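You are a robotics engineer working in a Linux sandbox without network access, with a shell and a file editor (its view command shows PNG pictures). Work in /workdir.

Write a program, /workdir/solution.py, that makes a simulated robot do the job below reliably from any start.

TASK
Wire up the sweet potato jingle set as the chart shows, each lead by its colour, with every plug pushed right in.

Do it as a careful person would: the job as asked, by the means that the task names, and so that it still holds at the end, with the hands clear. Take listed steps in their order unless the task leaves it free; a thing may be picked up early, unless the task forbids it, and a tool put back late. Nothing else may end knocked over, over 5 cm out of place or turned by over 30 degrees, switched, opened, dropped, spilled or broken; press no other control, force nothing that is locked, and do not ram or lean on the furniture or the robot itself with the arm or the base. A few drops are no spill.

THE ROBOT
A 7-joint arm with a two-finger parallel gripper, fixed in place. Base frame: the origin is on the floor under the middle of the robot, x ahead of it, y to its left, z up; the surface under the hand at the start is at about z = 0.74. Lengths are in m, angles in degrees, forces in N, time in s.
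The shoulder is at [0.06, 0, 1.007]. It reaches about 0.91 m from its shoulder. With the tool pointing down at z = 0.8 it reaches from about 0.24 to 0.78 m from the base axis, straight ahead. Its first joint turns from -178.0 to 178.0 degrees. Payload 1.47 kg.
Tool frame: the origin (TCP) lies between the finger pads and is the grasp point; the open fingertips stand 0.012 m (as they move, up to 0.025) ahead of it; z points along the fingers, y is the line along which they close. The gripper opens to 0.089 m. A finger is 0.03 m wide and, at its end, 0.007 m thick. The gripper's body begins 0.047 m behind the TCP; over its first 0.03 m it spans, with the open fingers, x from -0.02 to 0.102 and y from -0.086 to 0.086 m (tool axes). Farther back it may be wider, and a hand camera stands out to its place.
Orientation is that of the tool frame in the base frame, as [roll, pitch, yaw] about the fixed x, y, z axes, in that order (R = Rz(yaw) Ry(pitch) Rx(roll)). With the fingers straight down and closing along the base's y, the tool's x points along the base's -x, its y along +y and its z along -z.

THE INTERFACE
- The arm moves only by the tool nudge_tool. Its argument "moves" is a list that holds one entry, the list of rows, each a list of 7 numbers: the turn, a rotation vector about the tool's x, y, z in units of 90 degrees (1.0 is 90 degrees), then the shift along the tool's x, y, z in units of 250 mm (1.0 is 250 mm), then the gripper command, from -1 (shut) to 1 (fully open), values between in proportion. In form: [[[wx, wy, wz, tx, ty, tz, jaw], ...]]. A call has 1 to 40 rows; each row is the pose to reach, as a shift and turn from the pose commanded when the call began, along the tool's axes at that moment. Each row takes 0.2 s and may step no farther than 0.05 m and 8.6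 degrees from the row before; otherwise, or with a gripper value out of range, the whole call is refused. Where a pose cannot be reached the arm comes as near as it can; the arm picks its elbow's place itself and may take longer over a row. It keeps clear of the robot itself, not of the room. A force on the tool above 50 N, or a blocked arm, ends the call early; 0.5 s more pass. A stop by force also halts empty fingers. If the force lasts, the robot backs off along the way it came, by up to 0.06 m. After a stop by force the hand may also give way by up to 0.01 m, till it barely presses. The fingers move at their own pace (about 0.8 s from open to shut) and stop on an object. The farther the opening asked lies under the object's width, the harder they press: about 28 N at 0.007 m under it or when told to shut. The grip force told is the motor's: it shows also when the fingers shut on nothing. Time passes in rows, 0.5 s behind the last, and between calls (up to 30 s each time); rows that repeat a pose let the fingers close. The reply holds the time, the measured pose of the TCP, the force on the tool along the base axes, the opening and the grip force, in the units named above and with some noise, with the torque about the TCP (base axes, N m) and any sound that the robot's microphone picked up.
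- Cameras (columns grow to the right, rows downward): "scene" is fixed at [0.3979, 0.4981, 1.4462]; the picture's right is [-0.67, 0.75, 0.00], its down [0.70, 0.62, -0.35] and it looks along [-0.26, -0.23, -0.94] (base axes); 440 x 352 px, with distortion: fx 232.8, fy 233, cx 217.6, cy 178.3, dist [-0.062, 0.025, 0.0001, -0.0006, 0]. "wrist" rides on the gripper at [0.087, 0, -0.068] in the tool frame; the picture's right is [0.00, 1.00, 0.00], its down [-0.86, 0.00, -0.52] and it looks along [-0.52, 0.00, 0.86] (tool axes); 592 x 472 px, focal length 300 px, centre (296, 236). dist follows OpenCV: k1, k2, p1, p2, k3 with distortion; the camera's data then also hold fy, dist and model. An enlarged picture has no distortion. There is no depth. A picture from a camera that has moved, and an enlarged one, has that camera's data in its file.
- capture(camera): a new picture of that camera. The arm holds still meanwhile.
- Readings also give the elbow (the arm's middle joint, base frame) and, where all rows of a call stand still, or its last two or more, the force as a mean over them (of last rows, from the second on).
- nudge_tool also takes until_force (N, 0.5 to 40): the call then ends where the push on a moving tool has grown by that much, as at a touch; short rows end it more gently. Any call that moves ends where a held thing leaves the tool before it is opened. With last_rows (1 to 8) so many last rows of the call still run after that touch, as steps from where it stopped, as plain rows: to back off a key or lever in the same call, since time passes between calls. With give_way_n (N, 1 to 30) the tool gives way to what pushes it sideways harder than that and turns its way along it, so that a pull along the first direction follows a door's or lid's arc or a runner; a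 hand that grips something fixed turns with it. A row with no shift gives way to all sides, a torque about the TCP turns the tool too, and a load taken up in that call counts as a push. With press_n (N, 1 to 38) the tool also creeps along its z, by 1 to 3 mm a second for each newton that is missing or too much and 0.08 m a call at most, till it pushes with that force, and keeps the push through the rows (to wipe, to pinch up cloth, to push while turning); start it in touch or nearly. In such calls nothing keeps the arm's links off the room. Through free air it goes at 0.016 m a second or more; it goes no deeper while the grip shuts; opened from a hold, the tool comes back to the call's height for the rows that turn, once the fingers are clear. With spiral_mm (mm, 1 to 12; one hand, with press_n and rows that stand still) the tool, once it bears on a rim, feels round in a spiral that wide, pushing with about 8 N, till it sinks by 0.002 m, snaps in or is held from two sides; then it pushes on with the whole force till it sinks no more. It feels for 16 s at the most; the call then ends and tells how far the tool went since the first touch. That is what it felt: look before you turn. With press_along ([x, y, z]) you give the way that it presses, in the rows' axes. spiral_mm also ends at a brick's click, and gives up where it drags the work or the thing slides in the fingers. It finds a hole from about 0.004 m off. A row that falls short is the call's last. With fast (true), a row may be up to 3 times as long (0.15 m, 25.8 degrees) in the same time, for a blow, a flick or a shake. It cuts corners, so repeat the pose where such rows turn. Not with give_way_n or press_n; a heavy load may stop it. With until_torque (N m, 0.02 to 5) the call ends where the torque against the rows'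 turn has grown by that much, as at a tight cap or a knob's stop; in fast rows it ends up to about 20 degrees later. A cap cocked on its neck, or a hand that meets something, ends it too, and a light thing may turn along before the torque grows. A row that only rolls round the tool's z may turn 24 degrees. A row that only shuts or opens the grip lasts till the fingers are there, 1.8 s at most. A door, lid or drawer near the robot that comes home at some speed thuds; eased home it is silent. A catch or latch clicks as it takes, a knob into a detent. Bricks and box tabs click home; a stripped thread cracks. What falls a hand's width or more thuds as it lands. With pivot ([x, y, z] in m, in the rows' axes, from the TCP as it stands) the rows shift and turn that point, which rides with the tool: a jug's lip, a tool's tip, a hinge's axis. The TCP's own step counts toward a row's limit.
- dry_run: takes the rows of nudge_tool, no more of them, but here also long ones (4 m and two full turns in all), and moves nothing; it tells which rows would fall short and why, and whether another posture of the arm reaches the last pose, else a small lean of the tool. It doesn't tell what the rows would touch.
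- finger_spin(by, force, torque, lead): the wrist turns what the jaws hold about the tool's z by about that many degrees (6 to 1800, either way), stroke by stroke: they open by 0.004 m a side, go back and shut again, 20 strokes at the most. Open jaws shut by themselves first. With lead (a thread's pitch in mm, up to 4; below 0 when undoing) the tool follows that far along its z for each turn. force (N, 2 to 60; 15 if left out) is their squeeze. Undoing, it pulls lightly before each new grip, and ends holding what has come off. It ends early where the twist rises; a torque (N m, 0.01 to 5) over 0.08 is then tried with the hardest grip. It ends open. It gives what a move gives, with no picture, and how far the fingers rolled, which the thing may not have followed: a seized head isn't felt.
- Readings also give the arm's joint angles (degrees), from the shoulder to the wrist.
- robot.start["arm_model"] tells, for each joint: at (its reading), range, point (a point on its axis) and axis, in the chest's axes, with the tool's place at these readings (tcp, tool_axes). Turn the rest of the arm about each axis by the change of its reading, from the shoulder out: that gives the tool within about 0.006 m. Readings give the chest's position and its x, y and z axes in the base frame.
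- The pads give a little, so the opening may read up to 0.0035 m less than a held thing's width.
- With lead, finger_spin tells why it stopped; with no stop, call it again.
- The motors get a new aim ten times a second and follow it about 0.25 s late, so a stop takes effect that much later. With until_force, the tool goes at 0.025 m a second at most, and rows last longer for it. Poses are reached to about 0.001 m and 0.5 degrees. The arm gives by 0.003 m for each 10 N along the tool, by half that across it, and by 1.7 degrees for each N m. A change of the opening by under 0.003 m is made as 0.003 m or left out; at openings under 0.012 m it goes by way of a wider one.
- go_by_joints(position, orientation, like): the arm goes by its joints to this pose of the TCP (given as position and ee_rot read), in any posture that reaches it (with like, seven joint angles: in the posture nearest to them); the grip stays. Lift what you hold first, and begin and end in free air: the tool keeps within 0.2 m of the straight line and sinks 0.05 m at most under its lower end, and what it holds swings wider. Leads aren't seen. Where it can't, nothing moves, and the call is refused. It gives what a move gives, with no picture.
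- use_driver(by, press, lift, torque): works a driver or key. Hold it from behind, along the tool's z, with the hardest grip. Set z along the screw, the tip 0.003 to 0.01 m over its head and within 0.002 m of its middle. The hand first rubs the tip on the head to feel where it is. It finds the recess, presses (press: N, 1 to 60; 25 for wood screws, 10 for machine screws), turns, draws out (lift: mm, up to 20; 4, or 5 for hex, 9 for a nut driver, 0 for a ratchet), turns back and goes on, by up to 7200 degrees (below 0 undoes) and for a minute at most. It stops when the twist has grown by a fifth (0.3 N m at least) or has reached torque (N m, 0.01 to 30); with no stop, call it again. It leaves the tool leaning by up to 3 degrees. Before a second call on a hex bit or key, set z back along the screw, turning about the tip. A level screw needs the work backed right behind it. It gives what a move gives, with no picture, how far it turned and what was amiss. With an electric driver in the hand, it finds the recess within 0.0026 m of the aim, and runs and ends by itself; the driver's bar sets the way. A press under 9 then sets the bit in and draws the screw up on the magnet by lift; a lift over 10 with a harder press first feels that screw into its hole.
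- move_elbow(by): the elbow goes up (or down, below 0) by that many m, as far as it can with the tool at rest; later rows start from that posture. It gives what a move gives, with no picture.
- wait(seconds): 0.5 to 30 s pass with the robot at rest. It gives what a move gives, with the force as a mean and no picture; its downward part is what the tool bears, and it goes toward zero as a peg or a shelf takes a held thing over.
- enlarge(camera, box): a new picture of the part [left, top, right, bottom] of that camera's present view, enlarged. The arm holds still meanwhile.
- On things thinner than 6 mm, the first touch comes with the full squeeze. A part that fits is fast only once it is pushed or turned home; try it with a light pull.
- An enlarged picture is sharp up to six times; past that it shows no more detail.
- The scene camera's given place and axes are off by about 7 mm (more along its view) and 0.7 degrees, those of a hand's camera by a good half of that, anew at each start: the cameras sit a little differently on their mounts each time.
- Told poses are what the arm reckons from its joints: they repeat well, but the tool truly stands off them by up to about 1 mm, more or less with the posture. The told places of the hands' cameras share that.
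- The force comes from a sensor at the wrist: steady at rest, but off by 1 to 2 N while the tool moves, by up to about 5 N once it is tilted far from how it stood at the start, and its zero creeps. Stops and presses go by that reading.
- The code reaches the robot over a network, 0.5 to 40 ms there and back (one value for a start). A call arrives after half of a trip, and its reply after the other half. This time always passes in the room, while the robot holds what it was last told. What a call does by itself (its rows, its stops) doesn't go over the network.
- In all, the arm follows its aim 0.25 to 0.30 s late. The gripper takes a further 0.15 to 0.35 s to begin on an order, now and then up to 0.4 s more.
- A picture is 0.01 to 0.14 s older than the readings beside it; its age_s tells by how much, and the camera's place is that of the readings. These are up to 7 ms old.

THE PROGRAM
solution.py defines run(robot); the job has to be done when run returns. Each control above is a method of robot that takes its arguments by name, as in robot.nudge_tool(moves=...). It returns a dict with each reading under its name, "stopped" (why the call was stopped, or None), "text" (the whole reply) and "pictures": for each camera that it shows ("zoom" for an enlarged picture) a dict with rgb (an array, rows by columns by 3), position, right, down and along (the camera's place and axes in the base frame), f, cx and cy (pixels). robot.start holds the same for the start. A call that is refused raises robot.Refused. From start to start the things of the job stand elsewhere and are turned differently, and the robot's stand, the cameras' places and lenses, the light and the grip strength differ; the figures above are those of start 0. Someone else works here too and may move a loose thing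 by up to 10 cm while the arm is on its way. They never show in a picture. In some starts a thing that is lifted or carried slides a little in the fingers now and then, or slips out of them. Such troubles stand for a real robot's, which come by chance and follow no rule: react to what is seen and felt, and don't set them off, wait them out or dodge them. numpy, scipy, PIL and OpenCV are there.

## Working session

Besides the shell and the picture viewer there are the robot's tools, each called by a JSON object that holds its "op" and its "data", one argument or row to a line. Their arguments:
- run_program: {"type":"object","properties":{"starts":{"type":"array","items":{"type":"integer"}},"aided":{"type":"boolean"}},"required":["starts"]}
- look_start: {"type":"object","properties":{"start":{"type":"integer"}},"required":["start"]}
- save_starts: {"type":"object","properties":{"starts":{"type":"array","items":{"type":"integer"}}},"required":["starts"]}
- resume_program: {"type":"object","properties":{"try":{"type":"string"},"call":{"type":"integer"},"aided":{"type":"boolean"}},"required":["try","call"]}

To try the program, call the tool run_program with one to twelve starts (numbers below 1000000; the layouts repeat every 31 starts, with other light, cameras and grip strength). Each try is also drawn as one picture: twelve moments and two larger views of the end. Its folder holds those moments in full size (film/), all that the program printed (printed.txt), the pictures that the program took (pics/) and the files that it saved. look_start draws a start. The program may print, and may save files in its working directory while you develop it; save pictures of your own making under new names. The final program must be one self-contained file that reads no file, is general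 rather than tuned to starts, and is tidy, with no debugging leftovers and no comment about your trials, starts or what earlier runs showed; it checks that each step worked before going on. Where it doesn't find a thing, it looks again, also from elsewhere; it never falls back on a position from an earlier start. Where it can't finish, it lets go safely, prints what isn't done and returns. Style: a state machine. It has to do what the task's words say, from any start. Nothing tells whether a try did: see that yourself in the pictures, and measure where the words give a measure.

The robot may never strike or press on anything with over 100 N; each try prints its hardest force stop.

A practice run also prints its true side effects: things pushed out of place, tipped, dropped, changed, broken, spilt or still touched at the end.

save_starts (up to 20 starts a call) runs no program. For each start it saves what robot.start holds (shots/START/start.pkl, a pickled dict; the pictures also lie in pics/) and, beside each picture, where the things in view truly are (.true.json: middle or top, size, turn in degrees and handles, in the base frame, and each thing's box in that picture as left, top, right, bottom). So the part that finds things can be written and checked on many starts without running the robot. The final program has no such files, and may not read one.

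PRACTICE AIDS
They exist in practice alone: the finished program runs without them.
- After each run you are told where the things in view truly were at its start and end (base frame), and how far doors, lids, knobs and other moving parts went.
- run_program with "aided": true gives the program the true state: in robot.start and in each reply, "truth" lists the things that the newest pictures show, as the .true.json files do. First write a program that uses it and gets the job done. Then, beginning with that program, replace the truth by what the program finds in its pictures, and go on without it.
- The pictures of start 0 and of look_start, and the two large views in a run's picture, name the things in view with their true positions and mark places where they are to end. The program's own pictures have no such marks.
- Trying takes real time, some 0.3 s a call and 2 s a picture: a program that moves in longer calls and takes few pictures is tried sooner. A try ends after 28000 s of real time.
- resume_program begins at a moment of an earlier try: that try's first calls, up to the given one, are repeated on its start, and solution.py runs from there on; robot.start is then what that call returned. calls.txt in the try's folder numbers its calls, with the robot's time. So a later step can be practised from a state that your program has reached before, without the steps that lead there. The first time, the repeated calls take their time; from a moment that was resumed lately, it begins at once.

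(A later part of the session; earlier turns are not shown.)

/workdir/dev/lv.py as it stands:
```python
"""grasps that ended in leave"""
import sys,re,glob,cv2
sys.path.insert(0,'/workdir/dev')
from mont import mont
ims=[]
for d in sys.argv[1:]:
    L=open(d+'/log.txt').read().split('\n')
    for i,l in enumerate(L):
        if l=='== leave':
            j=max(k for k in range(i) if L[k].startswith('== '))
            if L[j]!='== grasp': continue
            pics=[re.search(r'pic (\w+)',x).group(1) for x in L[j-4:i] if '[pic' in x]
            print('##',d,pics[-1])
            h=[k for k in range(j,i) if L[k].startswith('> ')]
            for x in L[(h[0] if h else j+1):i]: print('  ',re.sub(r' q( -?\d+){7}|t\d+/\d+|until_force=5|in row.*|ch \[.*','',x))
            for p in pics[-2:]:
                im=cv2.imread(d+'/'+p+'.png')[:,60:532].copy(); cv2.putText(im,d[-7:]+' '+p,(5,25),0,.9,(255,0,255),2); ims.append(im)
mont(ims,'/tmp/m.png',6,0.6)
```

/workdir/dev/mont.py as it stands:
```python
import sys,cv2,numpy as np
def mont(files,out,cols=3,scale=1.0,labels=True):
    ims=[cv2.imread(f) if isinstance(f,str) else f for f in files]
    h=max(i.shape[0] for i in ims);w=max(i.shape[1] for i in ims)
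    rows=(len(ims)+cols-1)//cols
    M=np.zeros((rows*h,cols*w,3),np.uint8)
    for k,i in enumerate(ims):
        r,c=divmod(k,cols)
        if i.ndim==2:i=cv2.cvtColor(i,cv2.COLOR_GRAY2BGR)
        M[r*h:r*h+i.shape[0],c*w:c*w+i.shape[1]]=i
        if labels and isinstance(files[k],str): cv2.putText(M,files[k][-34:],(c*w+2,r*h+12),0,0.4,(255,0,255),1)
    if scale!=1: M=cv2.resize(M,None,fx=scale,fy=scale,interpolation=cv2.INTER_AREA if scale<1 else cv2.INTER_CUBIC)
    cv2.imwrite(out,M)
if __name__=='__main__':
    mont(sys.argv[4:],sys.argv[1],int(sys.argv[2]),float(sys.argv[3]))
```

{"op": "run_program", "data": {
  "starts": [16,17,49,19,21,22,23,24,26,28,61,8]
}}

```text
start 16: the program ran to its end; ended at 833 s after 373 calls; force stops 0; side effects: none; picture: runs/021_start16/film.png
truly, at the start (base frame, m): red lead middle [0.084, 0.368, 0.742]; red plug middle [0.202, 0.285, 0.747], turned -115.0 degrees; red plug middle [0.224, 0.332, 0.747], turned -115.0 degrees; green lead middle [0.489, 0.286, 0.743]; green plug middle [0.346, 0.318, 0.747], turned 67.0 degrees; green plug middle [0.366, 0.366, 0.747], turned 67.0 degrees; blue lead middle [0.117, 0.604, 0.743]; blue plug middle [0.217, 0.496, 0.747], turned -127.0 degrees; blue plug middle [0.248, 0.537, 0.747], turned -127.0 degrees; yellow lead middle [0.408, 0.198, 0.743]; yellow plug middle [0.264, 0.215, 0.747], turned 73.0 degrees; yellow plug middle [0.28, 0.264, 0.747], turned 73.0 degrees
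truly, at the end (base frame, m): red lead middle [0.143, 0.509, 0.753]; red plug middle [0.328, 0.5, 0.774], turned -45.0 degrees; red plug middle [0.135, 0.693, 0.774], turned -44.0 degrees; green lead middle [0.197, 0.44, 0.771]; green plug middle [0.235, 0.596, 0.774], turned -45.0 degrees; green plug middle [0.363, 0.468, 0.774], turned -86.0 degrees; blue lead middle [0.373, 0.265, 0.753]; blue plug middle [0.525, 0.305, 0.774], turned -45.0 degrees; blue plug middle [0.396, 0.433, 0.774], turned -45.0 degrees; yellow lead middle [0.44, 0.213, 0.753]; yellow plug middle [0.43, 0.398, 0.774], turned -45.0 degrees; yellow plug middle [0.622, 0.205, 0.774], turned -45.0 degrees

start 17: the program ran to its end; ended at 872 s after 361 calls; force stops 0; side effects: none; picture: runs/021_start17/film.png
truly, at the start (base frame, m): red lead middle [0.254, 0.52, 0.743]; red plug middle [0.294, 0.381, 0.747], turned -154.0 degrees; red plug middle [0.341, 0.403, 0.747], turned -154.0 degrees; green lead middle [0.65, 0.274, 0.743]; green plug middle [0.519, 0.308, 0.747], turned 81.0 degrees; green plug middle [0.527, 0.36, 0.747], turned 81.0 degrees; blue lead middle [0.185, 0.629, 0.744]; yellow lead middle [0.476, 0.334, 0.743]; yellow plug middle [0.394, 0.42, 0.747], turned 66.0 degrees; yellow plug middle [0.415, 0.467, 0.747], turned 66.0 degrees
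truly, at the end (base frame, m): red lead middle [0.249, 0.544, 0.753]; red plug middle [0.433, 0.535, 0.774], turned -46.0 degrees; red plug middle [0.241, 0.729, 0.774], turned -45.0 degrees; green lead middle [0.296, 0.488, 0.752]; green plug middle [0.341, 0.63, 0.774], turned -45.0 degrees; green plug middle [0.469, 0.503, 0.774], turned -45.0 degrees; blue lead middle [0.491, 0.294, 0.773]; blue plug middle [0.631, 0.341, 0.774], turned -45.0 degrees; blue plug middle [0.503, 0.469, 0.774], turned 135.0 degrees; yellow lead middle [0.557, 0.261, 0.777]; yellow plug middle [0.729, 0.241, 0.774], turned -45.0 degrees; yellow plug middle [0.535, 0.434, 0.774], turned 133.0 degrees

start 49: the program ran to its end; ended at 1665 s after 670 calls; force stops 0; side effects: none; picture: runs/021_start49/film.png
truly, at the start (base frame, m): red lead middle [0.049, 0.506, 0.743]; red plug middle [0.123, 0.381, 0.747], turned -139.0 degrees; green lead middle [0.373, 0.377, 0.743]; green plug middle [0.247, 0.442, 0.747], turned 62.0 degrees; green plug middle [0.271, 0.487, 0.747], turned 62.0 degrees; blue lead middle [0.122, 0.667, 0.743]; yellow lead middle [0.314, 0.185, 0.743]; yellow plug middle [0.204, 0.278, 0.747], turned 39.0 degrees; yellow plug middle [0.244, 0.311, 0.747], turned 39.0 degrees; wiring chart middle [0.595, 0.628, 0.873], turned -51.0 degrees
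truly, at the end (base frame, m): red lead middle [0.071, 0.58, 0.756]; red plug middle [0.257, 0.571, 0.775], turned -45.0 degrees; red plug middle [0.063, 0.763, 0.774], turned -44.0 degrees; green lead middle [0.12, 0.52, 0.755]; green plug middle [0.165, 0.667, 0.774], turned -45.0 degrees; green plug middle [0.292, 0.539, 0.774], turned -25.0 degrees; blue lead middle [0.307, 0.332, 0.759]; blue plug middle [0.454, 0.376, 0.774], turned -45.0 degrees; blue plug middle [0.327, 0.505, 0.774], turned -41.0 degrees; yellow lead middle [0.369, 0.284, 0.752]; yellow plug middle [0.359, 0.468, 0.774], turned -44.0 degrees; yellow plug middle [0.551, 0.276, 0.774], turned -46.0 degrees

start 19: the program ran to its end; ended at 826 s after 363 calls; force stops 0; side effects: none; picture: runs/021_start19/film.png
truly, at the start (base frame, m): red lead middle [0.123, 0.592, 0.743]; red plug middle [0.133, 0.448, 0.747], turned -166.0 degrees; red plug middle [0.184, 0.461, 0.747], turned -166.0 degrees; green lead middle [0.4, 0.271, 0.743]; green plug middle [0.302, 0.381, 0.747], turned 31.0 degrees; green plug middle [0.347, 0.408, 0.747], turned 31.0 degrees; blue lead middle [0.207, 0.634, 0.743]; blue plug middle [0.259, 0.496, 0.747], turned -149.0 degrees; blue plug middle [0.303, 0.523, 0.747], turned -149.0 degrees; yellow lead middle [0.377, 0.112, 0.737]; yellow plug middle [0.361, 0.255, 0.747], turned 17.0 degrees
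truly, at the end (base frame, m): red lead middle [0.177, 0.545, 0.754]; red plug middle [0.363, 0.535, 0.774], turned -45.0 degrees; red plug middle [0.17, 0.728, 0.773], turned -45.0 degrees; green lead middle [0.235, 0.473, 0.753]; green plug middle [0.27, 0.631, 0.774], turned -45.0 degrees; green plug middle [0.398, 0.503, 0.774], turned -45.0 degrees; blue lead middle [0.444, 0.292, 0.771]; blue plug middle [0.561, 0.341, 0.774], turned -45.0 degrees; blue plug middle [0.432, 0.469, 0.774], turned 135.0 degrees; yellow lead middle [0.475, 0.257, 0.762]; yellow plug middle [0.658, 0.241, 0.774], turned -46.0 degrees; yellow plug middle [0.465, 0.434, 0.774], turned 129.0 degrees

start 21: the program ran to its end; ended at 1085 s after 444 calls; force stops 0; side effects: none; picture: runs/021_start21/film.png
truly, at the start (base frame, m): red lead middle [0.138, 0.613, 0.743]; red plug middle [0.208, 0.487, 0.747], turned -161.0 degrees; green lead middle [0.58, 0.382, 0.765]; green plug middle [0.44, 0.399, 0.747], turned 69.0 degrees; green plug middle [0.459, 0.447, 0.747], turned 69.0 degrees; blue lead middle [0.284, 0.64, 0.743]; blue plug middle [0.333, 0.502, 0.747], turned -150.0 degrees; blue plug middle [0.378, 0.528, 0.747], turned -150.0 degrees; yellow lead middle [0.5, 0.253, 0.743]; yellow plug middle [0.358, 0.278, 0.747], turned 70.0 degrees; yellow plug middle [0.376, 0.327, 0.747], turned 70.0 degrees
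truly, at the end (base frame, m): red lead middle [0.212, 0.581, 0.754]; red plug middle [0.398, 0.571, 0.774], turned -46.0 degrees; red plug middle [0.205, 0.763, 0.774], turned -44.0 degrees; green lead middle [0.298, 0.56, 0.773]; green plug middle [0.434, 0.539, 0.774], turned 76.0 degrees; green plug middle [0.305, 0.666, 0.774], turned 44.0 degrees; blue lead middle [0.449, 0.351, 0.772]; blue plug middle [0.596, 0.377, 0.774], turned 26.0 degrees; blue plug middle [0.468, 0.505, 0.774], turned 136.0 degrees; yellow lead middle [0.514, 0.284, 0.766]; yellow plug middle [0.5, 0.468, 0.775], turned 135.0 degrees; yellow plug middle [0.693, 0.276, 0.774], turned -46.0 degrees

start 22: the program ran to its end; ended at 830 s after 356 calls; force stops 0; side effects: none; picture: runs/021_start22/film.png
truly, at the start (base frame, m): red lead middle [0.028, 0.54, 0.738]; red plug middle [0.159, 0.481, 0.747], turned -104.0 degrees; red plug middle [0.172, 0.531, 0.747], turned -104.0 degrees; green lead middle [0.589, 0.348, 0.743]; green plug middle [0.46, 0.405, 0.747], turned 66.0 degrees; green plug middle [0.481, 0.453, 0.747], turned 66.0 degrees; blue lead middle [0.236, 0.585, 0.743]; blue plug middle [0.362, 0.508, 0.747], turned -111.0 degrees; blue plug middle [0.381, 0.557, 0.747], turned -111.0 degrees; yellow lead middle [0.424, 0.203, 0.743]; yellow plug middle [0.311, 0.293, 0.747], turned 41.0 degrees; yellow plug middle [0.35, 0.327, 0.747], turned 41.0 degrees
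truly, at the end (base frame, m): red lead middle [0.178, 0.616, 0.752]; red plug middle [0.363, 0.607, 0.774], turned -46.0 degrees; red plug middle [0.17, 0.799, 0.774], turned -44.0 degrees; green lead middle [0.225, 0.559, 0.752]; green plug middle [0.271, 0.702, 0.774], turned -45.0 degrees; green plug middle [0.398, 0.574, 0.774], turned -45.0 degrees; blue lead middle [0.407, 0.37, 0.758]; blue plug middle [0.561, 0.412, 0.774], turned -45.0 degrees; blue plug middle [0.432, 0.54, 0.774], turned -46.0 degrees; yellow lead middle [0.481, 0.316, 0.762]; yellow plug middle [0.465, 0.505, 0.774], turned 135.0 degrees; yellow plug middle [0.658, 0.312, 0.774], turned -45.0 degrees

start 23: the program ran to its end; ended at 854 s after 357 calls; force stops 0; side effects: none; picture: runs/021_start23/film.png
truly, at the start (base frame, m): red lead middle [0.077, 0.497, 0.743]; red plug middle [0.205, 0.429, 0.747], turned -108.0 degrees; red plug middle [0.221, 0.478, 0.747], turned -108.0 degrees; green lead middle [0.647, 0.209, 0.743]; green plug middle [0.522, 0.287, 0.747], turned 48.0 degrees; green plug middle [0.557, 0.325, 0.747], turned 48.0 degrees; blue lead middle [0.245, 0.621, 0.743]; blue plug middle [0.294, 0.493, 0.747], turned -165.0 degrees; blue plug middle [0.344, 0.507, 0.747], turned -165.0 degrees; yellow lead middle [0.576, 0.131, 0.743]; yellow plug middle [0.436, 0.167, 0.747], turned 65.0 degrees; yellow plug middle [0.458, 0.214, 0.747], turned 65.0 degrees
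truly, at the end (base frame, m): red lead middle [0.215, 0.507, 0.754]; red plug middle [0.399, 0.5, 0.774], turned -45.0 degrees; red plug middle [0.205, 0.692, 0.774], turned -44.0 degrees; green lead middle [0.262, 0.454, 0.774]; green plug middle [0.306, 0.596, 0.774], turned -45.0 degrees; green plug middle [0.433, 0.467, 0.774], turned 135.0 degrees; blue lead middle [0.472, 0.254, 0.751]; blue plug middle [0.596, 0.306, 0.774], turned -45.0 degrees; blue plug middle [0.468, 0.434, 0.774], turned -45.0 degrees; yellow lead middle [0.514, 0.21, 0.763]; yellow plug middle [0.5, 0.398, 0.773], turned 136.0 degrees; yellow plug middle [0.693, 0.206, 0.774], turned -46.0 degrees

start 24: the program ran to its end; ended at 974 s after 410 calls; force stops 0; side effects: none; picture: runs/021_start24/film.png
truly, at the start (base frame, m): red lead middle [0.021, 0.467, 0.743]; red plug middle [0.146, 0.394, 0.747], turned -110.0 degrees; red plug middle [0.163, 0.443, 0.747], turned -110.0 degrees; green lead middle [0.439, 0.218, 0.743]; green plug middle [0.333, 0.32, 0.747], turned 36.0 degrees; green plug middle [0.375, 0.351, 0.747], turned 36.0 degrees; blue lead middle [0.207, 0.54, 0.743]; blue plug middle [0.224, 0.399, 0.747], turned -172.0 degrees; blue plug middle [0.275, 0.407, 0.747], turned -172.0 degrees; yellow lead middle [0.392, 0.146, 0.743]; yellow plug middle [0.283, 0.241, 0.747], turned 39.0 degrees; yellow plug middle [0.323, 0.273, 0.747], turned 39.0 degrees; wiring chart middle [0.531, 0.641, 0.873], turned -50.0 degrees
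truly, at the end (base frame, m): red lead middle [0.107, 0.544, 0.753]; red plug middle [0.292, 0.536, 0.774], turned -46.0 degrees; red plug middle [0.099, 0.728, 0.774], turned -44.0 degrees; green lead middle [0.161, 0.485, 0.771]; green plug middle [0.2, 0.631, 0.774], turned -45.0 degrees; green plug middle [0.328, 0.503, 0.774], turned 135.0 degrees; blue lead middle [0.346, 0.296, 0.752]; blue plug middle [0.49, 0.341, 0.774], turned -45.0 degrees; blue plug middle [0.362, 0.469, 0.774], turned -45.0 degrees; yellow lead middle [0.405, 0.249, 0.752]; yellow plug middle [0.394, 0.433, 0.774], turned -44.0 degrees; yellow plug middle [0.587, 0.241, 0.774], turned -45.0 degrees

start 26: the program ran to its end; ended at 842 s after 352 calls; force stops 0; side effects: none; picture: runs/021_start26/film.png
truly, at the start (base frame, m): red lead middle [0.018, 0.463, 0.743]; red plug middle [0.125, 0.366, 0.747], turned -122.0 degrees; red plug middle [0.152, 0.41, 0.747], turned -122.0 degrees; green lead middle [0.519, 0.196, 0.743]; green plug middle [0.41, 0.295, 0.747], turned 38.0 degrees; green plug middle [0.451, 0.327, 0.747], turned 38.0 degrees; blue lead middle [0.223, 0.504, 0.743]; blue plug middle [0.237, 0.363, 0.747], turned -173.0 degrees; blue plug middle [0.288, 0.369, 0.747], turned -173.0 degrees; yellow lead middle [0.418, 0.079, 0.743]; yellow plug middle [0.328, 0.192, 0.747], turned 28.0 degrees; yellow plug middle [0.374, 0.217, 0.747], turned 28.0 degrees
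truly, at the end (base frame, m): red lead middle [0.143, 0.509, 0.753]; red plug middle [0.328, 0.5, 0.774], turned -45.0 degrees; red plug middle [0.135, 0.693, 0.774], turned -44.0 degrees; green lead middle [0.195, 0.444, 0.752]; green plug middle [0.235, 0.595, 0.774], turned -45.0 degrees; green plug middle [0.363, 0.467, 0.774], turned -45.0 degrees; blue lead middle [0.372, 0.265, 0.753]; blue plug middle [0.524, 0.305, 0.774], turned -45.0 degrees; blue plug middle [0.397, 0.434, 0.774], turned -45.0 degrees; yellow lead middle [0.439, 0.214, 0.752]; yellow plug middle [0.43, 0.398, 0.774], turned -45.0 degrees; yellow plug middle [0.623, 0.206, 0.774], turned -45.0 degrees

start 28: the program ran to its end; ended at 856 s after 366 calls; force stops 0; side effects: none; picture: runs/021_start28/film.png
truly, at the start (base frame, m): red lead middle [0.017, 0.578, 0.743]; red plug middle [0.131, 0.49, 0.747], turned -117.0 degrees; red plug middle [0.155, 0.536, 0.747], turned -117.0 degrees; green lead middle [0.424, 0.236, 0.743]; green plug middle [0.351, 0.364, 0.747], turned 19.0 degrees; green plug middle [0.4, 0.381, 0.747], turned 19.0 degrees; blue lead middle [0.2, 0.605, 0.743]; blue plug middle [0.292, 0.49, 0.747], turned -131.0 degrees; blue plug middle [0.326, 0.529, 0.747], turned -131.0 degrees; yellow lead middle [0.29, 0.261, 0.743]; yellow plug middle [0.227, 0.39, 0.747], turned 16.0 degrees; yellow plug middle [0.277, 0.405, 0.747], turned 16.0 degrees
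truly, at the end (base frame, m): red lead middle [0.141, 0.581, 0.753]; red plug middle [0.327, 0.571, 0.774], turned -46.0 degrees; red plug middle [0.135, 0.764, 0.774], turned -44.0 degrees; green lead middle [0.193, 0.519, 0.752]; green plug middle [0.235, 0.667, 0.774], turned -45.0 degrees; green plug middle [0.363, 0.538, 0.774], turned -45.0 degrees; blue lead middle [0.364, 0.344, 0.753]; blue plug middle [0.525, 0.377, 0.774], turned -45.0 degrees; blue plug middle [0.397, 0.505, 0.774], turned -45.0 degrees; yellow lead middle [0.438, 0.285, 0.752]; yellow plug middle [0.429, 0.469, 0.774], turned -44.0 degrees; yellow plug middle [0.622, 0.276, 0.774], turned -46.0 degrees

start 61: the program ran to its end; ended at 1149 s after 470 calls; force stops 0; side effects: none; picture: runs/021_start61/film.png
truly, at the start (base frame, m): red lead middle [0.099, 0.515, 0.743]; red plug middle [0.219, 0.434, 0.747], turned -114.0 degrees; red plug middle [0.24, 0.482, 0.747], turned -114.0 degrees; green lead middle [0.589, 0.186, 0.743]; green plug middle [0.501, 0.304, 0.747], turned 26.0 degrees; green plug middle [0.548, 0.327, 0.747], turned 26.0 degrees; blue lead middle [0.311, 0.513, 0.743]; blue plug middle [0.424, 0.415, 0.747], turned -112.0 degrees; blue plug middle [0.443, 0.464, 0.747], turned -112.0 degrees; yellow lead middle [0.426, 0.28, 0.743]; yellow plug middle [0.296, 0.343, 0.747], turned 54.0 degrees; yellow plug middle [0.327, 0.385, 0.747], turned 54.0 degrees
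truly, at the end (base frame, m): red lead middle [0.249, 0.544, 0.753]; red plug middle [0.433, 0.535, 0.774], turned -46.0 degrees; red plug middle [0.241, 0.729, 0.774], turned -44.0 degrees; green lead middle [0.306, 0.476, 0.772]; green plug middle [0.341, 0.63, 0.774], turned -45.0 degrees; green plug middle [0.469, 0.503, 0.774], turned 135.0 degrees; blue lead middle [0.461, 0.327, 0.75]; blue plug middle [0.631, 0.341, 0.774], turned -45.0 degrees; blue plug middle [0.503, 0.469, 0.774], turned -45.0 degrees; yellow lead middle [0.548, 0.249, 0.763]; yellow plug middle [0.536, 0.434, 0.774], turned 135.0 degrees; yellow plug middle [0.729, 0.241, 0.774], turned -45.0 degrees

start 8: the program ran to its end; ended at 1046 s after 435 calls; force stops 0; side effects: none; picture: runs/021_start8/film.png
truly, at the start (base frame, m): red lead middle [0.184, 0.359, 0.743]; red plug middle [0.272, 0.244, 0.747], turned -132.0 degrees; red plug middle [0.307, 0.282, 0.747], turned -132.0 degrees; green lead middle [0.587, 0.202, 0.743]; green plug middle [0.456, 0.251, 0.747], turned 71.0 degrees; green plug middle [0.473, 0.3, 0.747], turned 71.0 degrees; blue lead middle [0.229, 0.524, 0.743]; blue plug middle [0.286, 0.394, 0.747], turned -155.0 degrees; blue plug middle [0.333, 0.416, 0.747], turned -155.0 degrees; yellow lead middle [0.549, 0.014, 0.743]; yellow plug middle [0.427, 0.092, 0.747], turned 47.0 degrees; yellow plug middle [0.462, 0.13, 0.747], turned 47.0 degrees
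truly, at the end (base frame, m): red lead middle [0.213, 0.438, 0.755]; red plug middle [0.399, 0.43, 0.774], turned -45.0 degrees; red plug middle [0.205, 0.622, 0.773], turned -44.0 degrees; green lead middle [0.262, 0.377, 0.752]; green plug middle [0.306, 0.525, 0.774], turned -45.0 degrees; green plug middle [0.433, 0.397, 0.774], turned -45.0 degrees; blue lead middle [0.442, 0.194, 0.76]; blue plug middle [0.596, 0.235, 0.774], turned -45.0 degrees; blue plug middle [0.467, 0.362, 0.774], turned -45.0 degrees; yellow lead middle [0.511, 0.142, 0.755]; yellow plug middle [0.5, 0.328, 0.775], turned -45.0 degrees; yellow plug middle [0.693, 0.135, 0.774], turned -46.0 degrees
```

```bash
cd /workdir && cp -r src dev/src_021; cat runs/021_*/printed.txt; python3 dev/ev.py runs/021_*;  python3 dev/lv.py runs/021_* | cut -c1-200
```

```text
## runs/021_start16
k053 blue top1.00 0/0 play hov1.00 h2.01:0.2 ring[-1. 0.6] T-9.6/1N P3.5/-34N h1.18:-3.2 seat1.00:0.9
REVIEW seat1.00:1.4 seat1.00:0.8 seat.92:-0.9 seat.94:-0.1 seat1.00:-1.6 seat1.00:-1.1 seat1.00:-1.6 seat1.00:-0.6 FINISH
## runs/021_start17
REVIEW seat1.00:0.7 seat1.00:0.9 seat.90:-0.3 seat.72:-0.1 seat1.00:0.6 seat1.00:1.1 seat1.00:1.5 seat.88:0.7 FINISH
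## runs/021_start19
k047 red top1.00 0/0 batt hov1.00 DRAG#276 h1.63:1.2 ring[-2.4 0.5] T-4.7/1N P0.4/-12N* seat1.00:-0.2
REVIEW seat1.00:-0.6 seat1.00:-3.0 seat1.00:0.2 seat1.00:1.3 seat1.00:1.0 seat1.00:1.0 seat1.00:1.4 seat1.00:1.0 FINISH
## runs/021_start21
k035 blue top.97 0/54 spea hov.88 h1.60:-3.5 ringNone T-13./-0N S-9.1/-1N P1.3/-35N h.28:3.5 WITHDRAW PUT_DOWN
k053 green top.69 32/191 LEAVE
k056 TUG green LAY_OUT
REVIEW seat1.00:0.7 seat1.00:-0.5 seat1.00:-0.2 seat1.00:0.2 seat1.00:0.5 seat1.00:1.5 seat1.00:1.0 seat1.00:1.6 FINISH
## runs/021_start22
REVIEW seat1.00:-0.1 seat1.00:-2.8 seat1.00:-1.7 seat.88:-1.4 seat1.00:-1.3 seat1.00:-1.8 seat1.00:-3.1 seat1.00:-4.1 FINISH
## runs/021_start23
REVIEW seat1.00:-0.6 seat1.00:0.1 seat1.00:0.7 seat.86:-1.1 seat1.00:0.8 seat1.00:-0.8 seat1.00:-1.0 seat1.00:0.7 FINISH
## runs/021_start24
k029 green top1.00 0/35 play hov1.00 LEAVE
k033 UNPLUG h1.58:3.2 h1.79:0. ring[0.5 0.] T-7.6/1N P1.7/-17N* seat1.00:-0.6
REVIEW seat1.00:-0.2 seat1.00:-0.1 seat1.00:0.5 seat.84:-0.2 seat1.00:-0.8 seat1.00:0.9 seat1.00:0.1 seat1.00:1.3 FINISH
## runs/021_start26
REVIEW seat1.00:-0.4 seat1.00:0.9 seat1.00:0.4 seat.88:0.1 seat1.00:0.5 seat1.00:0.3 seat1.00:1.0 seat1.00:0.7 FINISH
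## runs/021_start28
REVIEW seat1.00:1.3 seat1.00:-0.1 seat1.00:0.1 seat.86:-0.5 seat1.00:0.2 seat1.00:1.0 seat1.00:-1.1 seat1.00:0.4 FINISH
## runs/021_start49
k029 green top1.00 0/191 play hov1.00 LEAVE
k033 UNPLUG h1.92:0. h1.91:0. ring[0.4 0.] T-10.3/-0N P0.2/-19N* seat1.00:-0.0
k038 UNPLUG h2.08:0. h2.12:0. ring[0. -0. 0.] T-10.3/1N P-0.8/-17N* seat1.00:0.0
k043 green top.97 0/68 play hov.91 LEAVE
k047 UNPLUG h2.04:-0.8 h2.05:0. ring[-0.8 0.1] T-12.5/0N S-5.8/-0N P0./-20N* seat1.00:-0.2
k064 blue top1.00 0/81 play hov.51 LEAVE
k068 UNPLUG h1.68:0.8 h1.65:0. ring[0.5 -0.] T-11.3/0N P1.4/-12N* seat1.00:-0.6
k073 blue top1.00 0/0 play hov.85 h1.12:0.8 ring[0.1 0.1] PUT_DOWN
k078 blue top1.00 0/0 play hov.87 h1.12:0.8 ring[-0.2 -0.3] PUT_DOWN
k083 blue top1.00 0/0 play hov.87 h1.10:0.8 ring[0.1 0.1] PUT_DOWN
k088 UNPLUG h1.65:0. h1.67:0. ring[-0.3 -0.1] T-9.1/1N P-0.2/-13N* seat1.00:0.1
REVIEW seat1.00:0.7 seat1.00:0.2 seat1.00:0.3 seat1.00:-1.1 seat1.00:1.0 seat1.00:-1.2 seat1.00:-0.1 seat1.00:1.2 FINISH
## runs/021_start61
k029 green top1.00 0/72 play hov1.00 DROP#169 h2.42:0. ring[0.6 0.3] T-7.1/2N P0.8/-13N* seat1.00:-0.5
k041 blue top1.00 0/57 play hov.96 LEAVE
k045 UNPLUG h1.74:-0.2 h1.83:0. ring[-0. 0.2] T-12.9/-0N S-5.1/-1N P-0./-15N* seat1.00:-0.4
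k050 blue top.77 0/243 play hov.61 h.08:1.5 PUT_DOWN
k055 UNPLUG h1.75:1.5 h1.75:0. ring[0.3 -0.1] T-7.1/3N P0.7/-13N* seat1.00:0.4
REVIEW seat1.00:-0.4 seat1.00:0.6 seat1.00:0.6 seat.70:-0.6 seat1.00:-0.1 seat1.00:0.1 seat1.00:1.8 seat.90:-0.1 FINISH
## runs/021_start8
k029 blue top1.00 0/64 play hov1.00 LEAVE
k033 blue top1.00 0/102 play hov1.00 LEAVE
k037 UNPLUG h1.66:0.5 h1.68:0. ring[0.3 0.2] T-10.4/-0N P0./-19N* seat1.00:1.2
REVIEW seat1.00:0.4 seat1.00:0.9 seat1.00:-0.8 seat1.00:0.7 seat1.00:0.4 seat1.00:0.3 seat1.00:0.2 seat1.00:1.7 FINISH
## runs/021_start24 k031_hov_green
   > hover green [0.225  0.3612 0.7469] a -46 -0.0 0 q1.00 
     #157  0.2211 0.3659 0.7888 a -46 3 0 F -1 0 0 w27.2 
     #158  0.2203 0.3660 0.7797 a -46 3 -0 F -0 -0 1 w27.2  stopped 
     #159  0.2204 0.3654 0.7796 a -46 3 0 F -0 -0 2 w27.2  stopped 
## runs/021_start49 k031_hov_green
   > hover green [0.1667 0.3874 0.7469] a -38 -0.0 -0 q1.00 
     #156  0.1616 0.3916 0.7884 a -38 3 0 F 1 -0 0 w27.6 
     #157  0.1622 0.3922 0.7796 a -38 3 1 F 1 0 0 w27.6  stopped 
     #158  0.1621 0.3918 0.7795 a -38 3 0 F 1 0 0 w27.6  stopped 
## runs/021_start49 k045_hov_green
   > hover green [0.1895 0.4018 0.7469] a -50 -0.0 0 q0.91 
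     #249  0.1853 0.4064 0.7885 a -50 3 -0 F 0 0 0 w27.1 
     #250  0.1853 0.4070 0.7798 a -50 3 -0 F 1 0 0 w27.1  stopped 
     #251  0.1855 0.4070 0.7797 a -50 3 -0 F 1 -0 1 w27.6  stopped 
## runs/021_start49 k066_hov_blue
   > hover blue [0.1723 0.4726 0.7714] a -87 -38.3 -49 q0.51 
## runs/021_start61 k043_hov_blue
   > hover blue [0.3427 0.4298 0.7521] a -124 -22.6 -12 q0.96 
     #237  0.3397 0.4273 0.7942 a -125 -20 0 F 0 0 0 w27.7 
     #238  0.3415 0.4274 0.7771 a -125 -19 -0 F -0 0 -0 w27.7  
     #239  0.3414 0.4274 0.7773 a -125 -19 -0 F -0 -0 0 w15.1 
## runs/021_start8 k031_hov_blue
   > hover blue [0.3057 0.3225 0.7501] a -69 -18.6 -2 q1.00 
     #178  0.3060 0.3214 0.7926 a -68 -16 -0 F 0 1 -0 w28.5 
     #179  0.3068 0.3215 0.7751 a -68 -15 -0 F 0 0 -0 w28.5  
     #180  0.3093 0.3214 0.7828 a -68 -16 0 F 4 -2 16 w0.3 
## runs/021_start8 k035_hov_blue
   > hover blue [0.2844 0.329  0.7489] a -140 -1.2 -46 q1.00 
     #193  0.2898 0.3326 0.7906 a -141 2 0 F -0 0 -0 w28.5 
     #194  0.2888 0.3328 0.7731 a -141 2 -0 F -0 0 -0 w28.5  
     #195  0.2898 0.3335 0.7746 a -141 1 -0 F -1 0 3 w15.2 
```

View /tmp/m.png

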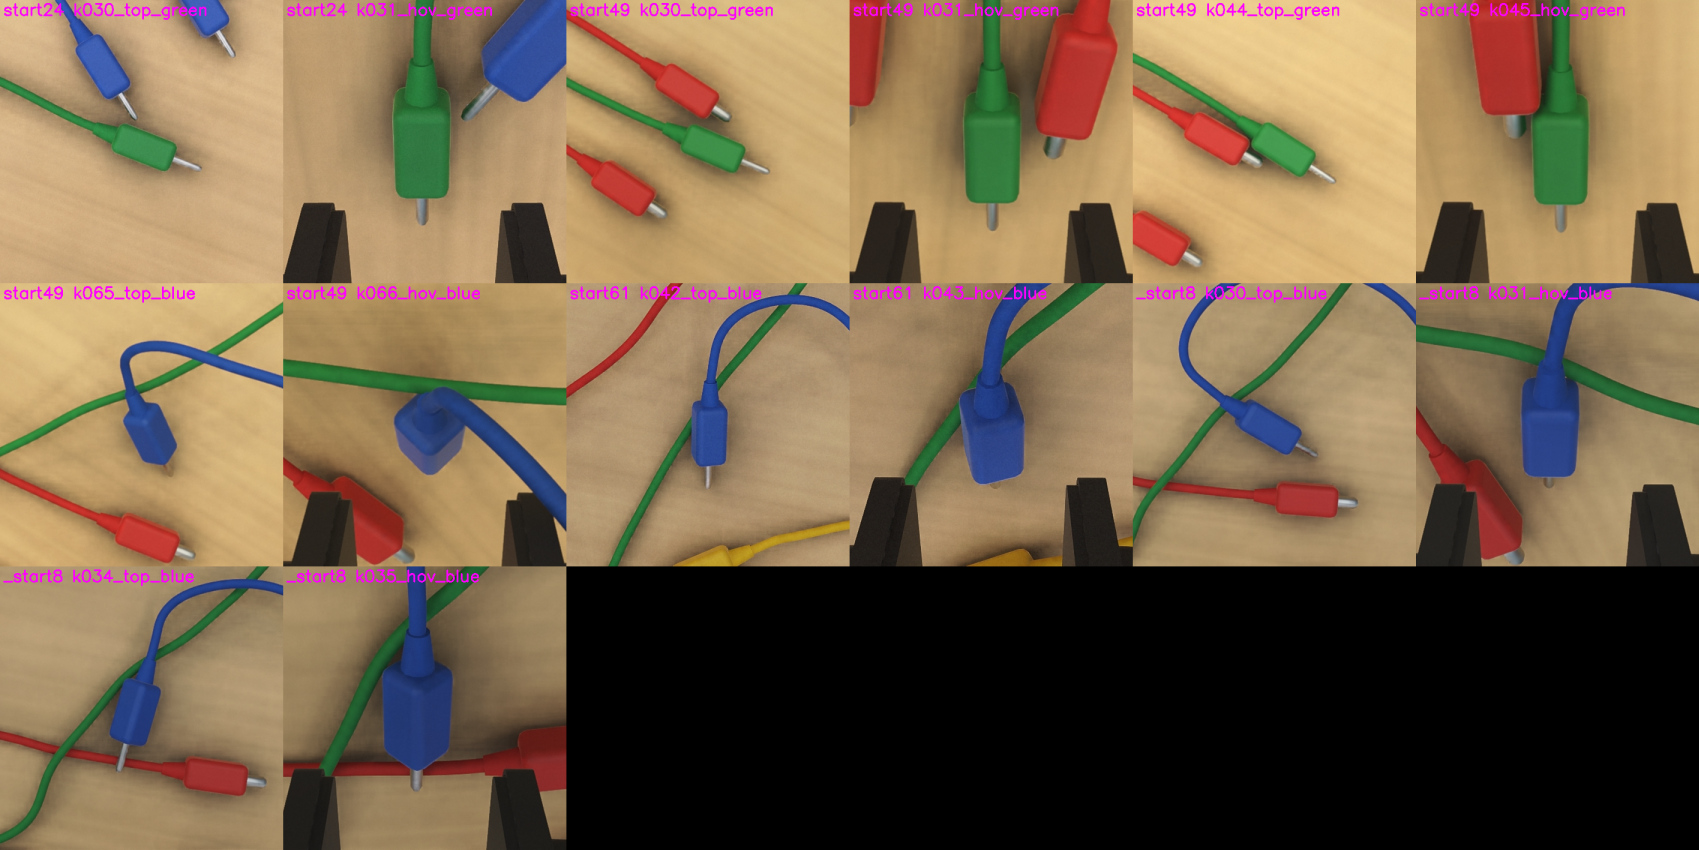

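```bash
cd /workdir && ls runs/021_start16 | grep -v '^k0' ; ls runs/021_start16/pics | tail -4; ls runs/021_start16/film | tail -5; grep -a -A32 'k056_held_blue' runs/021_start16/log.txt | cut -c1-200
```

```text
calls.txt
film
film.png
log.txt
pics
printed.txt
solution.py
413_zoom.json
413_zoom.png
416_zoom.json
416_zoom.png
07_342s.png
08_421s.png
09_527s.png
10_701s.png
11_833s.png
   [pic k056_held_blue]
> held blue [0.3768 0.4131 0.7725] a 45 0.1 12 q2.01 ch [ 0.2 -0.   1.   0.4  0.5] 
! ring [32.8  0.  -0. ] [-1.   0.6  0. ]
== enter
  #323 t766/1343 0.3809 0.4119 0.7938 a 45 3 12 F -1 -0 -0 w14.0 q 37 23 12 120 13 34 173 until_force=5 
  #324 t768/1347 0.3867 0.4170 0.7938 a 45 3 12 F 0 0 -0 w14.0 q 38 24 12 118 13 35 173 until_force=5 stopped in row 6: the force on the tool changed by as much as was asked; the commanded pose now li
! touch [-9.6 -0.3 -0. ] [-0.  0. 12.] [ 1.  0. -0.] False
== push
  #325 t768/1349 0.3868 0.4174 0.7942 a 45 2 12 F -6 -2 3 w14.0 q 38 24 11 117 12 36 174 
  #326 t769/1350 0.3873 0.4177 0.7937 a 45 3 12 F -10 -2 5 w14.0 q 38 24 12 118 12 35 173 
  #327 t770/1352 0.3897 0.4198 0.7937 a 45 3 12 F -8 -2 4 w14.0 q 38 25 12 117 12 36 173 
  #328 t771/1353 0.3898 0.4207 0.7941 a 44 2 12 F -12 -3 6 w14.0 q 38 25 11 117 12 36 174 
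  #329 t772/1355 0.3903 0.4210 0.7939 a 45 3 12 F -17 -3 9 w14.0 q 38 25 11 117 12 36 173 
  #330 t773/1357 0.3908 0.4216 0.7937 a 44 3 12 F -20 -4 9 w14.0 q 38 25 11 116 12 36 174 
  #331 t774/1358 0.3912 0.4220 0.7935 a 45 2 12 F -24 -4 11 w14.0 q 38 26 11 116 12 36 174 
  #332 t775/1360 0.3916 0.4222 0.7933 a 45 3 12 F -27 -4 11 w14.0 q 38 26 11 116 12 36 173 
  #333 t776/1361 0.3918 0.4225 0.7931 a 45 2 12 F -31 -4 12 w14.0 q 38 26 11 116 12 37 174 
  #334 t777/1363 0.3922 0.4234 0.7925 a 44 3 12 F -34 -5 11 w14.0 q 41 26 8 115 14 37 172 
  #335 t778/1365 0.3923 0.4238 0.7924 a 45 3 12 F -36 -5 11 w14.0 q 42 26 8 115 14 37 172 
  #336 t779/1366 0.3930 0.4241 0.7921 a 45 3 12 F -37 -3 9 w14.0 q 41 26 8 115 14 37 172 
  #337 t780/1367 0.3934 0.4247 0.7920 a 45 3 12 F -37 -3 6 w14.0 q 41 26 8 115 14 36 172 
  #338 t781/1369 0.3955 0.4268 0.7922 a 45 3 12 F -34 -3 3 w14.0 q 41 26 8 115 14 37 172 
! pushed [ 3.5  0.4 -1.7] [ 0. -0. 12.] [-34.  -2.   3.] False
  #339 t782/1370 0.3953 0.4266 0.7923 a 44 4 12 F -10 -0 -10 w14.0 q 41 26 8 116 14 35 172 
  #340 t783/1372 0.3953 0.4268 0.7926 a 44 3 12 F -4 1 -16 w14.0 q 42 26 8 116 14 36 173 
  #341 t784/1374 0.3956 0.4264 0.7938 a 45 3 12 F -6 1 -18 w14.0 q 41 26 8 115 14 36 172 
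  #342 t785/1375 0.3955 0.4263 0.7940 a 45 3 12 F -3 1 -21 w14.0 q 41 25 8 116 14 36 172 
   [pic k057_held_blue]
> held blue [0.3956 0.4324 0.7735] a 46 -3.8 12 q1.18 ch [-3.2 -4.5  0.6  0.5  0.9] 
== release
  #344 t787/1378 0.3959 0.4287 0.7974 a 45 4 12 F -4 2 -1 w27.6 q 41 25 8 115 14 36 172 
  #345 t789/1379 0.3926 0.4207 0.8450 a 44 5 12 F -0 0 -1 w28.0 q 41 18 8 117 15 40 172 
   [pic k058_seat_blue]
```

```bash
cd /workdir && grep -a -A32 'k038_held_blue' runs/021_start21/log.txt | cut -c1-200; grep -a -B3 -A3 '#169 ' runs/021_start61/log.txt | cut -c1-250;  grep -a -B14 -A4 'k076_held_blue' runs/021_start49/log.txt | cut -c1-200
```

```text
   [pic k038_held_blue]
> held blue [0.5703 0.3515 0.7743] a 45 8.9 -0 q1.60 ch [-3.5  9.   0.9  0.   0.9] 
! ring [0.6 0.1 0.1] None
== enter
  #201 t525/917 0.5799 0.3596 0.8018 a 45 6 0 F 0 0 -0 w14.1 q 35 38 -1 93 3 43 168 until_force=5 
  #202 t526/920 0.5825 0.3628 0.8013 a 45 6 0 F -0 0 -0 w14.1 q 35 39 -1 91 3 44 168 until_force=5 stopped in row 5: the force on the tool changed by as much as was asked; the commanded pose now lies 
! touch [-13.   -0.1  -0.3] [-0. -0.  0.] [-0.  0. -0.] False
  #203 t538/942 0.5852 0.3665 0.7975 a 45 4 -1 F -0 -0 -0 w14.1 q 37 41 -2 88 2 46 169 press_n=10 spiral_mm=5 stopped in row 4: it sank and bears again, or is held from two sides; the commanded pose i
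! spiral [-9.1  0.1 -4.5] [-0. -2. -1.] [-1. -0. -0.] False
== push
  #204 t539/943 0.5852 0.3660 0.7972 a 45 5 0 F -7 0 4 w14.1 q 36 40 -2 90 3 45 168 
  #205 t540/944 0.5850 0.3658 0.7971 a 45 6 0 F -12 1 6 w14.1 q 36 40 -2 90 3 44 168 
  #206 t541/945 0.5853 0.3661 0.7970 a 45 6 0 F -20 2 10 w14.1 q 36 40 -2 90 3 45 168 
  #207 t542/946 0.5860 0.3672 0.7962 a 45 6 0 F -21 2 9 w14.1 q 36 40 -2 90 3 44 167 
  #208 t543/947 0.5867 0.3678 0.7960 a 45 6 -0 F -24 3 10 w14.1 q 36 41 -2 89 3 44 168 
  #209 t544/948 0.5881 0.3689 0.7953 a 45 5 0 F -26 3 9 w14.1 q 36 41 -2 88 3 45 167 
  #210 t545/950 0.5882 0.3694 0.7951 a 45 6 -0 F -28 3 8 w14.1 q 36 41 -2 89 3 44 168 
  #211 t546/951 0.5889 0.3698 0.7949 a 45 6 0 F -31 3 8 w14.1 q 36 42 -2 88 3 45 168 
  #212 t547/952 0.5894 0.3702 0.7948 a 45 6 0 F -33 4 7 w14.1 q 36 42 -2 88 3 45 168 
  #213 t548/953 0.5901 0.3712 0.7946 a 45 6 -0 F -34 4 5 w14.1 q 36 42 -2 88 3 45 168 
  #214 t549/954 0.5908 0.3721 0.7945 a 45 6 -0 F -34 3 2 w14.1 q 36 42 -2 88 3 45 168 
  #215 t550/955 0.5925 0.3730 0.7945 a 45 6 0 F -32 3 -2 w14.1 q 36 42 -2 87 4 45 167 
  #216 t551/957 0.5925 0.3732 0.7947 a 45 6 -0 F -34 3 -1 w14.1 q 36 42 -2 86 3 46 168 
  #217 t552/958 0.5925 0.3732 0.7947 a 45 6 0 F -34 3 -0 w14.1 q 36 42 -2 87 3 46 168 
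! pushed [ 1.3 -0.1 -2. ] [-0. -0.  0.] [-35.   3.  -0.] False
  #218 t552/959 0.5919 0.3727 0.7945 a 45 7 -0 F -13 0 -15 w14.1 q 36 41 -2 89 3 42 168 
  #219 t554/961 0.5919 0.3730 0.7997 a 45 7 -0 F -8 1 -13 w14.1 q 36 41 -2 88 3 44 168 
  #220 t554/962 0.5921 0.3729 0.7999 a 45 7 0 F -5 0 -12 w14.1 q 36 41 -2 88 4 44 168 
  #221 t556/964 0.5921 0.3729 0.8000 a 45 6 0 F -3 0 -8 w14.1 q 36 41 -2 88 4 45 167 
  #222 t556/965 0.5920 0.3731 0.8000 a 45 6 -0 F -7 1 -4 w14.1 q 37 41 -2 88 3 45 168 
  #223 t557/966 0.5921 0.3728 0.7999 a 45 7 0 F -5 1 -0 w14.1 q 36 41 -2 88 4 44 167 
   [pic k039_held_blue]
> held blue [0.5969 0.3776 0.7772] a 45 20.0 0 q0.28 ch [ 3.5 19.5  0.2  0.   0.9] 
  #167 t411/723 0.3568 0.3783 0.7962 a -40 3 -0 F 0 -0 -0 w14.0 q 59 18 -6 126 -2 37 -85 until_force=7 
  #168 t413/738 0.3564 0.3798 0.8454 a -40 3 -0 F -0 0 -0 w14.0 q 58 12 -5 124 -3 45 -85 until_force=7 
== carry
  #169 t417/750 0.4059 0.4410 0.8443 a 45 3 -4 F -0 -0 -0 w14.0 q 48 24 6 108 -9 46 -166 until_force=7  heard: thud
  #170 t419/756 0.4377 0.4751 0.8232 a 46 3 -4 F 0 0 -0 w14.0 q 48 34 6 96 -10 49 -167 until_force=7 
  #171 t421/759 0.4423 0.4775 0.7982 a 45 3 -4 F 0 -0 -0 w14.0 q 50 37 3 94 -9 47 -167 until_force=7 
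== aim
> hover blue [0.2106 0.3731 0.7469] a 153 0.0 0 q0.85 ch [ 3.9  0.1 -0.   2.2 -7.6  0.3  0. ] 
  #425 t1124/1885 0.2172 0.3696 0.7854 a 153 5 0 F -1 1 0 w28.1 q 69 7 -3 143 11 30 83 
  #426 t1126/1886 0.2174 0.3695 0.7685 a 153 5 0 F -1 1 1 w28.1 q 69 10 -3 143 12 27 82 until_force=5 
  #427 t1128/1888 0.2177 0.3698 0.7686 a 153 5 -0 F -1 -0 0 w14.0 q 69 10 -3 143 12 27 82 
== lift
  #428 t1129/1892 0.2348 0.3611 0.7738 a 153 5 -0 F -0 1 0 w14.0 q 67 9 -4 143 12 28 80 until_force=7 
  #429 t1131/1894 0.2347 0.3609 0.7934 a 153 5 -0 F -1 0 0 w14.0 q 67 6 -4 143 10 32 81 until_force=7 
  #430 t1133/1899 0.2349 0.3606 0.8454 a 153 5 -0 F -1 1 -0 w14.0 q 66 -2 -4 141 7 41 84 until_force=7 
== carry
  #431 t1138/1910 0.2679 0.4382 0.8442 a 43 5 16 F -0 -1 0 w14.0 q 72 9 -11 132 29 34 174 until_force=7 
  #432 t1141/1918 0.2998 0.4694 0.8197 a 44 5 16 F 0 -1 0 w14.0 q 69 19 -10 122 32 34 170 until_force=7 
  #433 t1143/1921 0.3049 0.4729 0.7951 a 43 5 16 F -1 -1 0 w14.0 q 68 22 -8 121 34 32 168 until_force=7 
== aim
  #434 t1144/1922 0.3045 0.4727 0.7951 a 43 5 16 F -0 -1 0 w14.0 q 68 22 -8 121 34 32 168 
   [pic k076_held_blue]
> held blue [0.3064 0.4834 0.7743] a 43 7.1 16 q1.12 ch [0.8 7.5 0.9 0.3 0.5] 
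! ring [27.2  0.  -0. ] [0.1 0.1 0. ]
== put_down
  #436 t1146/1928 0.2679 0.4378 0.7955 a 43 5 16 F -0 -1 0 w14.0 q 69 15 -7 132 36 28 167 until_force=20 
```

```bash
cd /workdir && ls runs/021_start16/k0[56]*.png | tr '\n' ' '; grep -ac snap runs/021_*/log.txt; grep -a 'heard' runs/021_start16/log.txt | cut -c1-20,60-200; d=runs/021_start16; python3 dev/mont.py /tmp/m.png 3 0.9 $d/k056_held_blue.png $d/k057_held_blue.png $d/k058_seat_blue.png $d/k061_seat*.png $d/k062_seat*.png runs/021_start21/k038_held_blue.png
```

```text
runs/021_start16/k050_held_blue.png runs/021_start16/k051_seat_blue.png runs/021_start16/k052_t.png runs/021_start16/k053_t.png runs/021_start16/k054_top_blue.png runs/021_start16/k055_hov_blue.png runs/021_start16/k056_held_blue.png runs/021_start16/k057_held_blue.png runs/021_start16/k058_seat_blue.png runs/021_start16/k059_seat_yellow.png runs/021_start16/k060_seat_blue.png runs/021_start16/k061_seat_yellow.png runs/021_start16/k062_seat_blue.png runs/021_start16/k063_seat_green.png runs/021_start16/k064_seat_red.png runs/021_start16/k065_seat_green.png runs/021_start16/k066_seat_red.png runs/021_start16/log.txt:7
runs/021_start17/log.txt:8
runs/021_start19/log.txt:8
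runs/021_start21/log.txt:8
runs/021_start22/log.txt:8
runs/021_start23/log.txt:8
runs/021_start24/log.txt:9
runs/021_start26/log.txt:8
runs/021_start28/log.txt:8
runs/021_start49/log.txt:13
runs/021_start61/log.txt:10
runs/021_start8/log.txt:9
  #70 t178/318 0.13214.0 q 90 58 -12 58 11 65 -146  heard: snap
  #104 t250/473 0.3214.0 q 70 29 -8 109 5 40 -166  heard: snap
  #142 t364/662 0.6114.0 q 30 28 -11 115 33 24 127  heard: snap
  #177 t429/753 0.424.0 q 35 25 10 116 7 36 174  heard: snap
  #217 t541/967 0.224.0 q 82 34 -8 101 0 38 -149  heard: snap
  #256 t606/1060 0.314.0 q 67 27 -10 112 6 38 -172  heard: snap
  #295 t714/1267 0.5 w14.0 q 25 22 7 125 2 19 164  heard: snap
```

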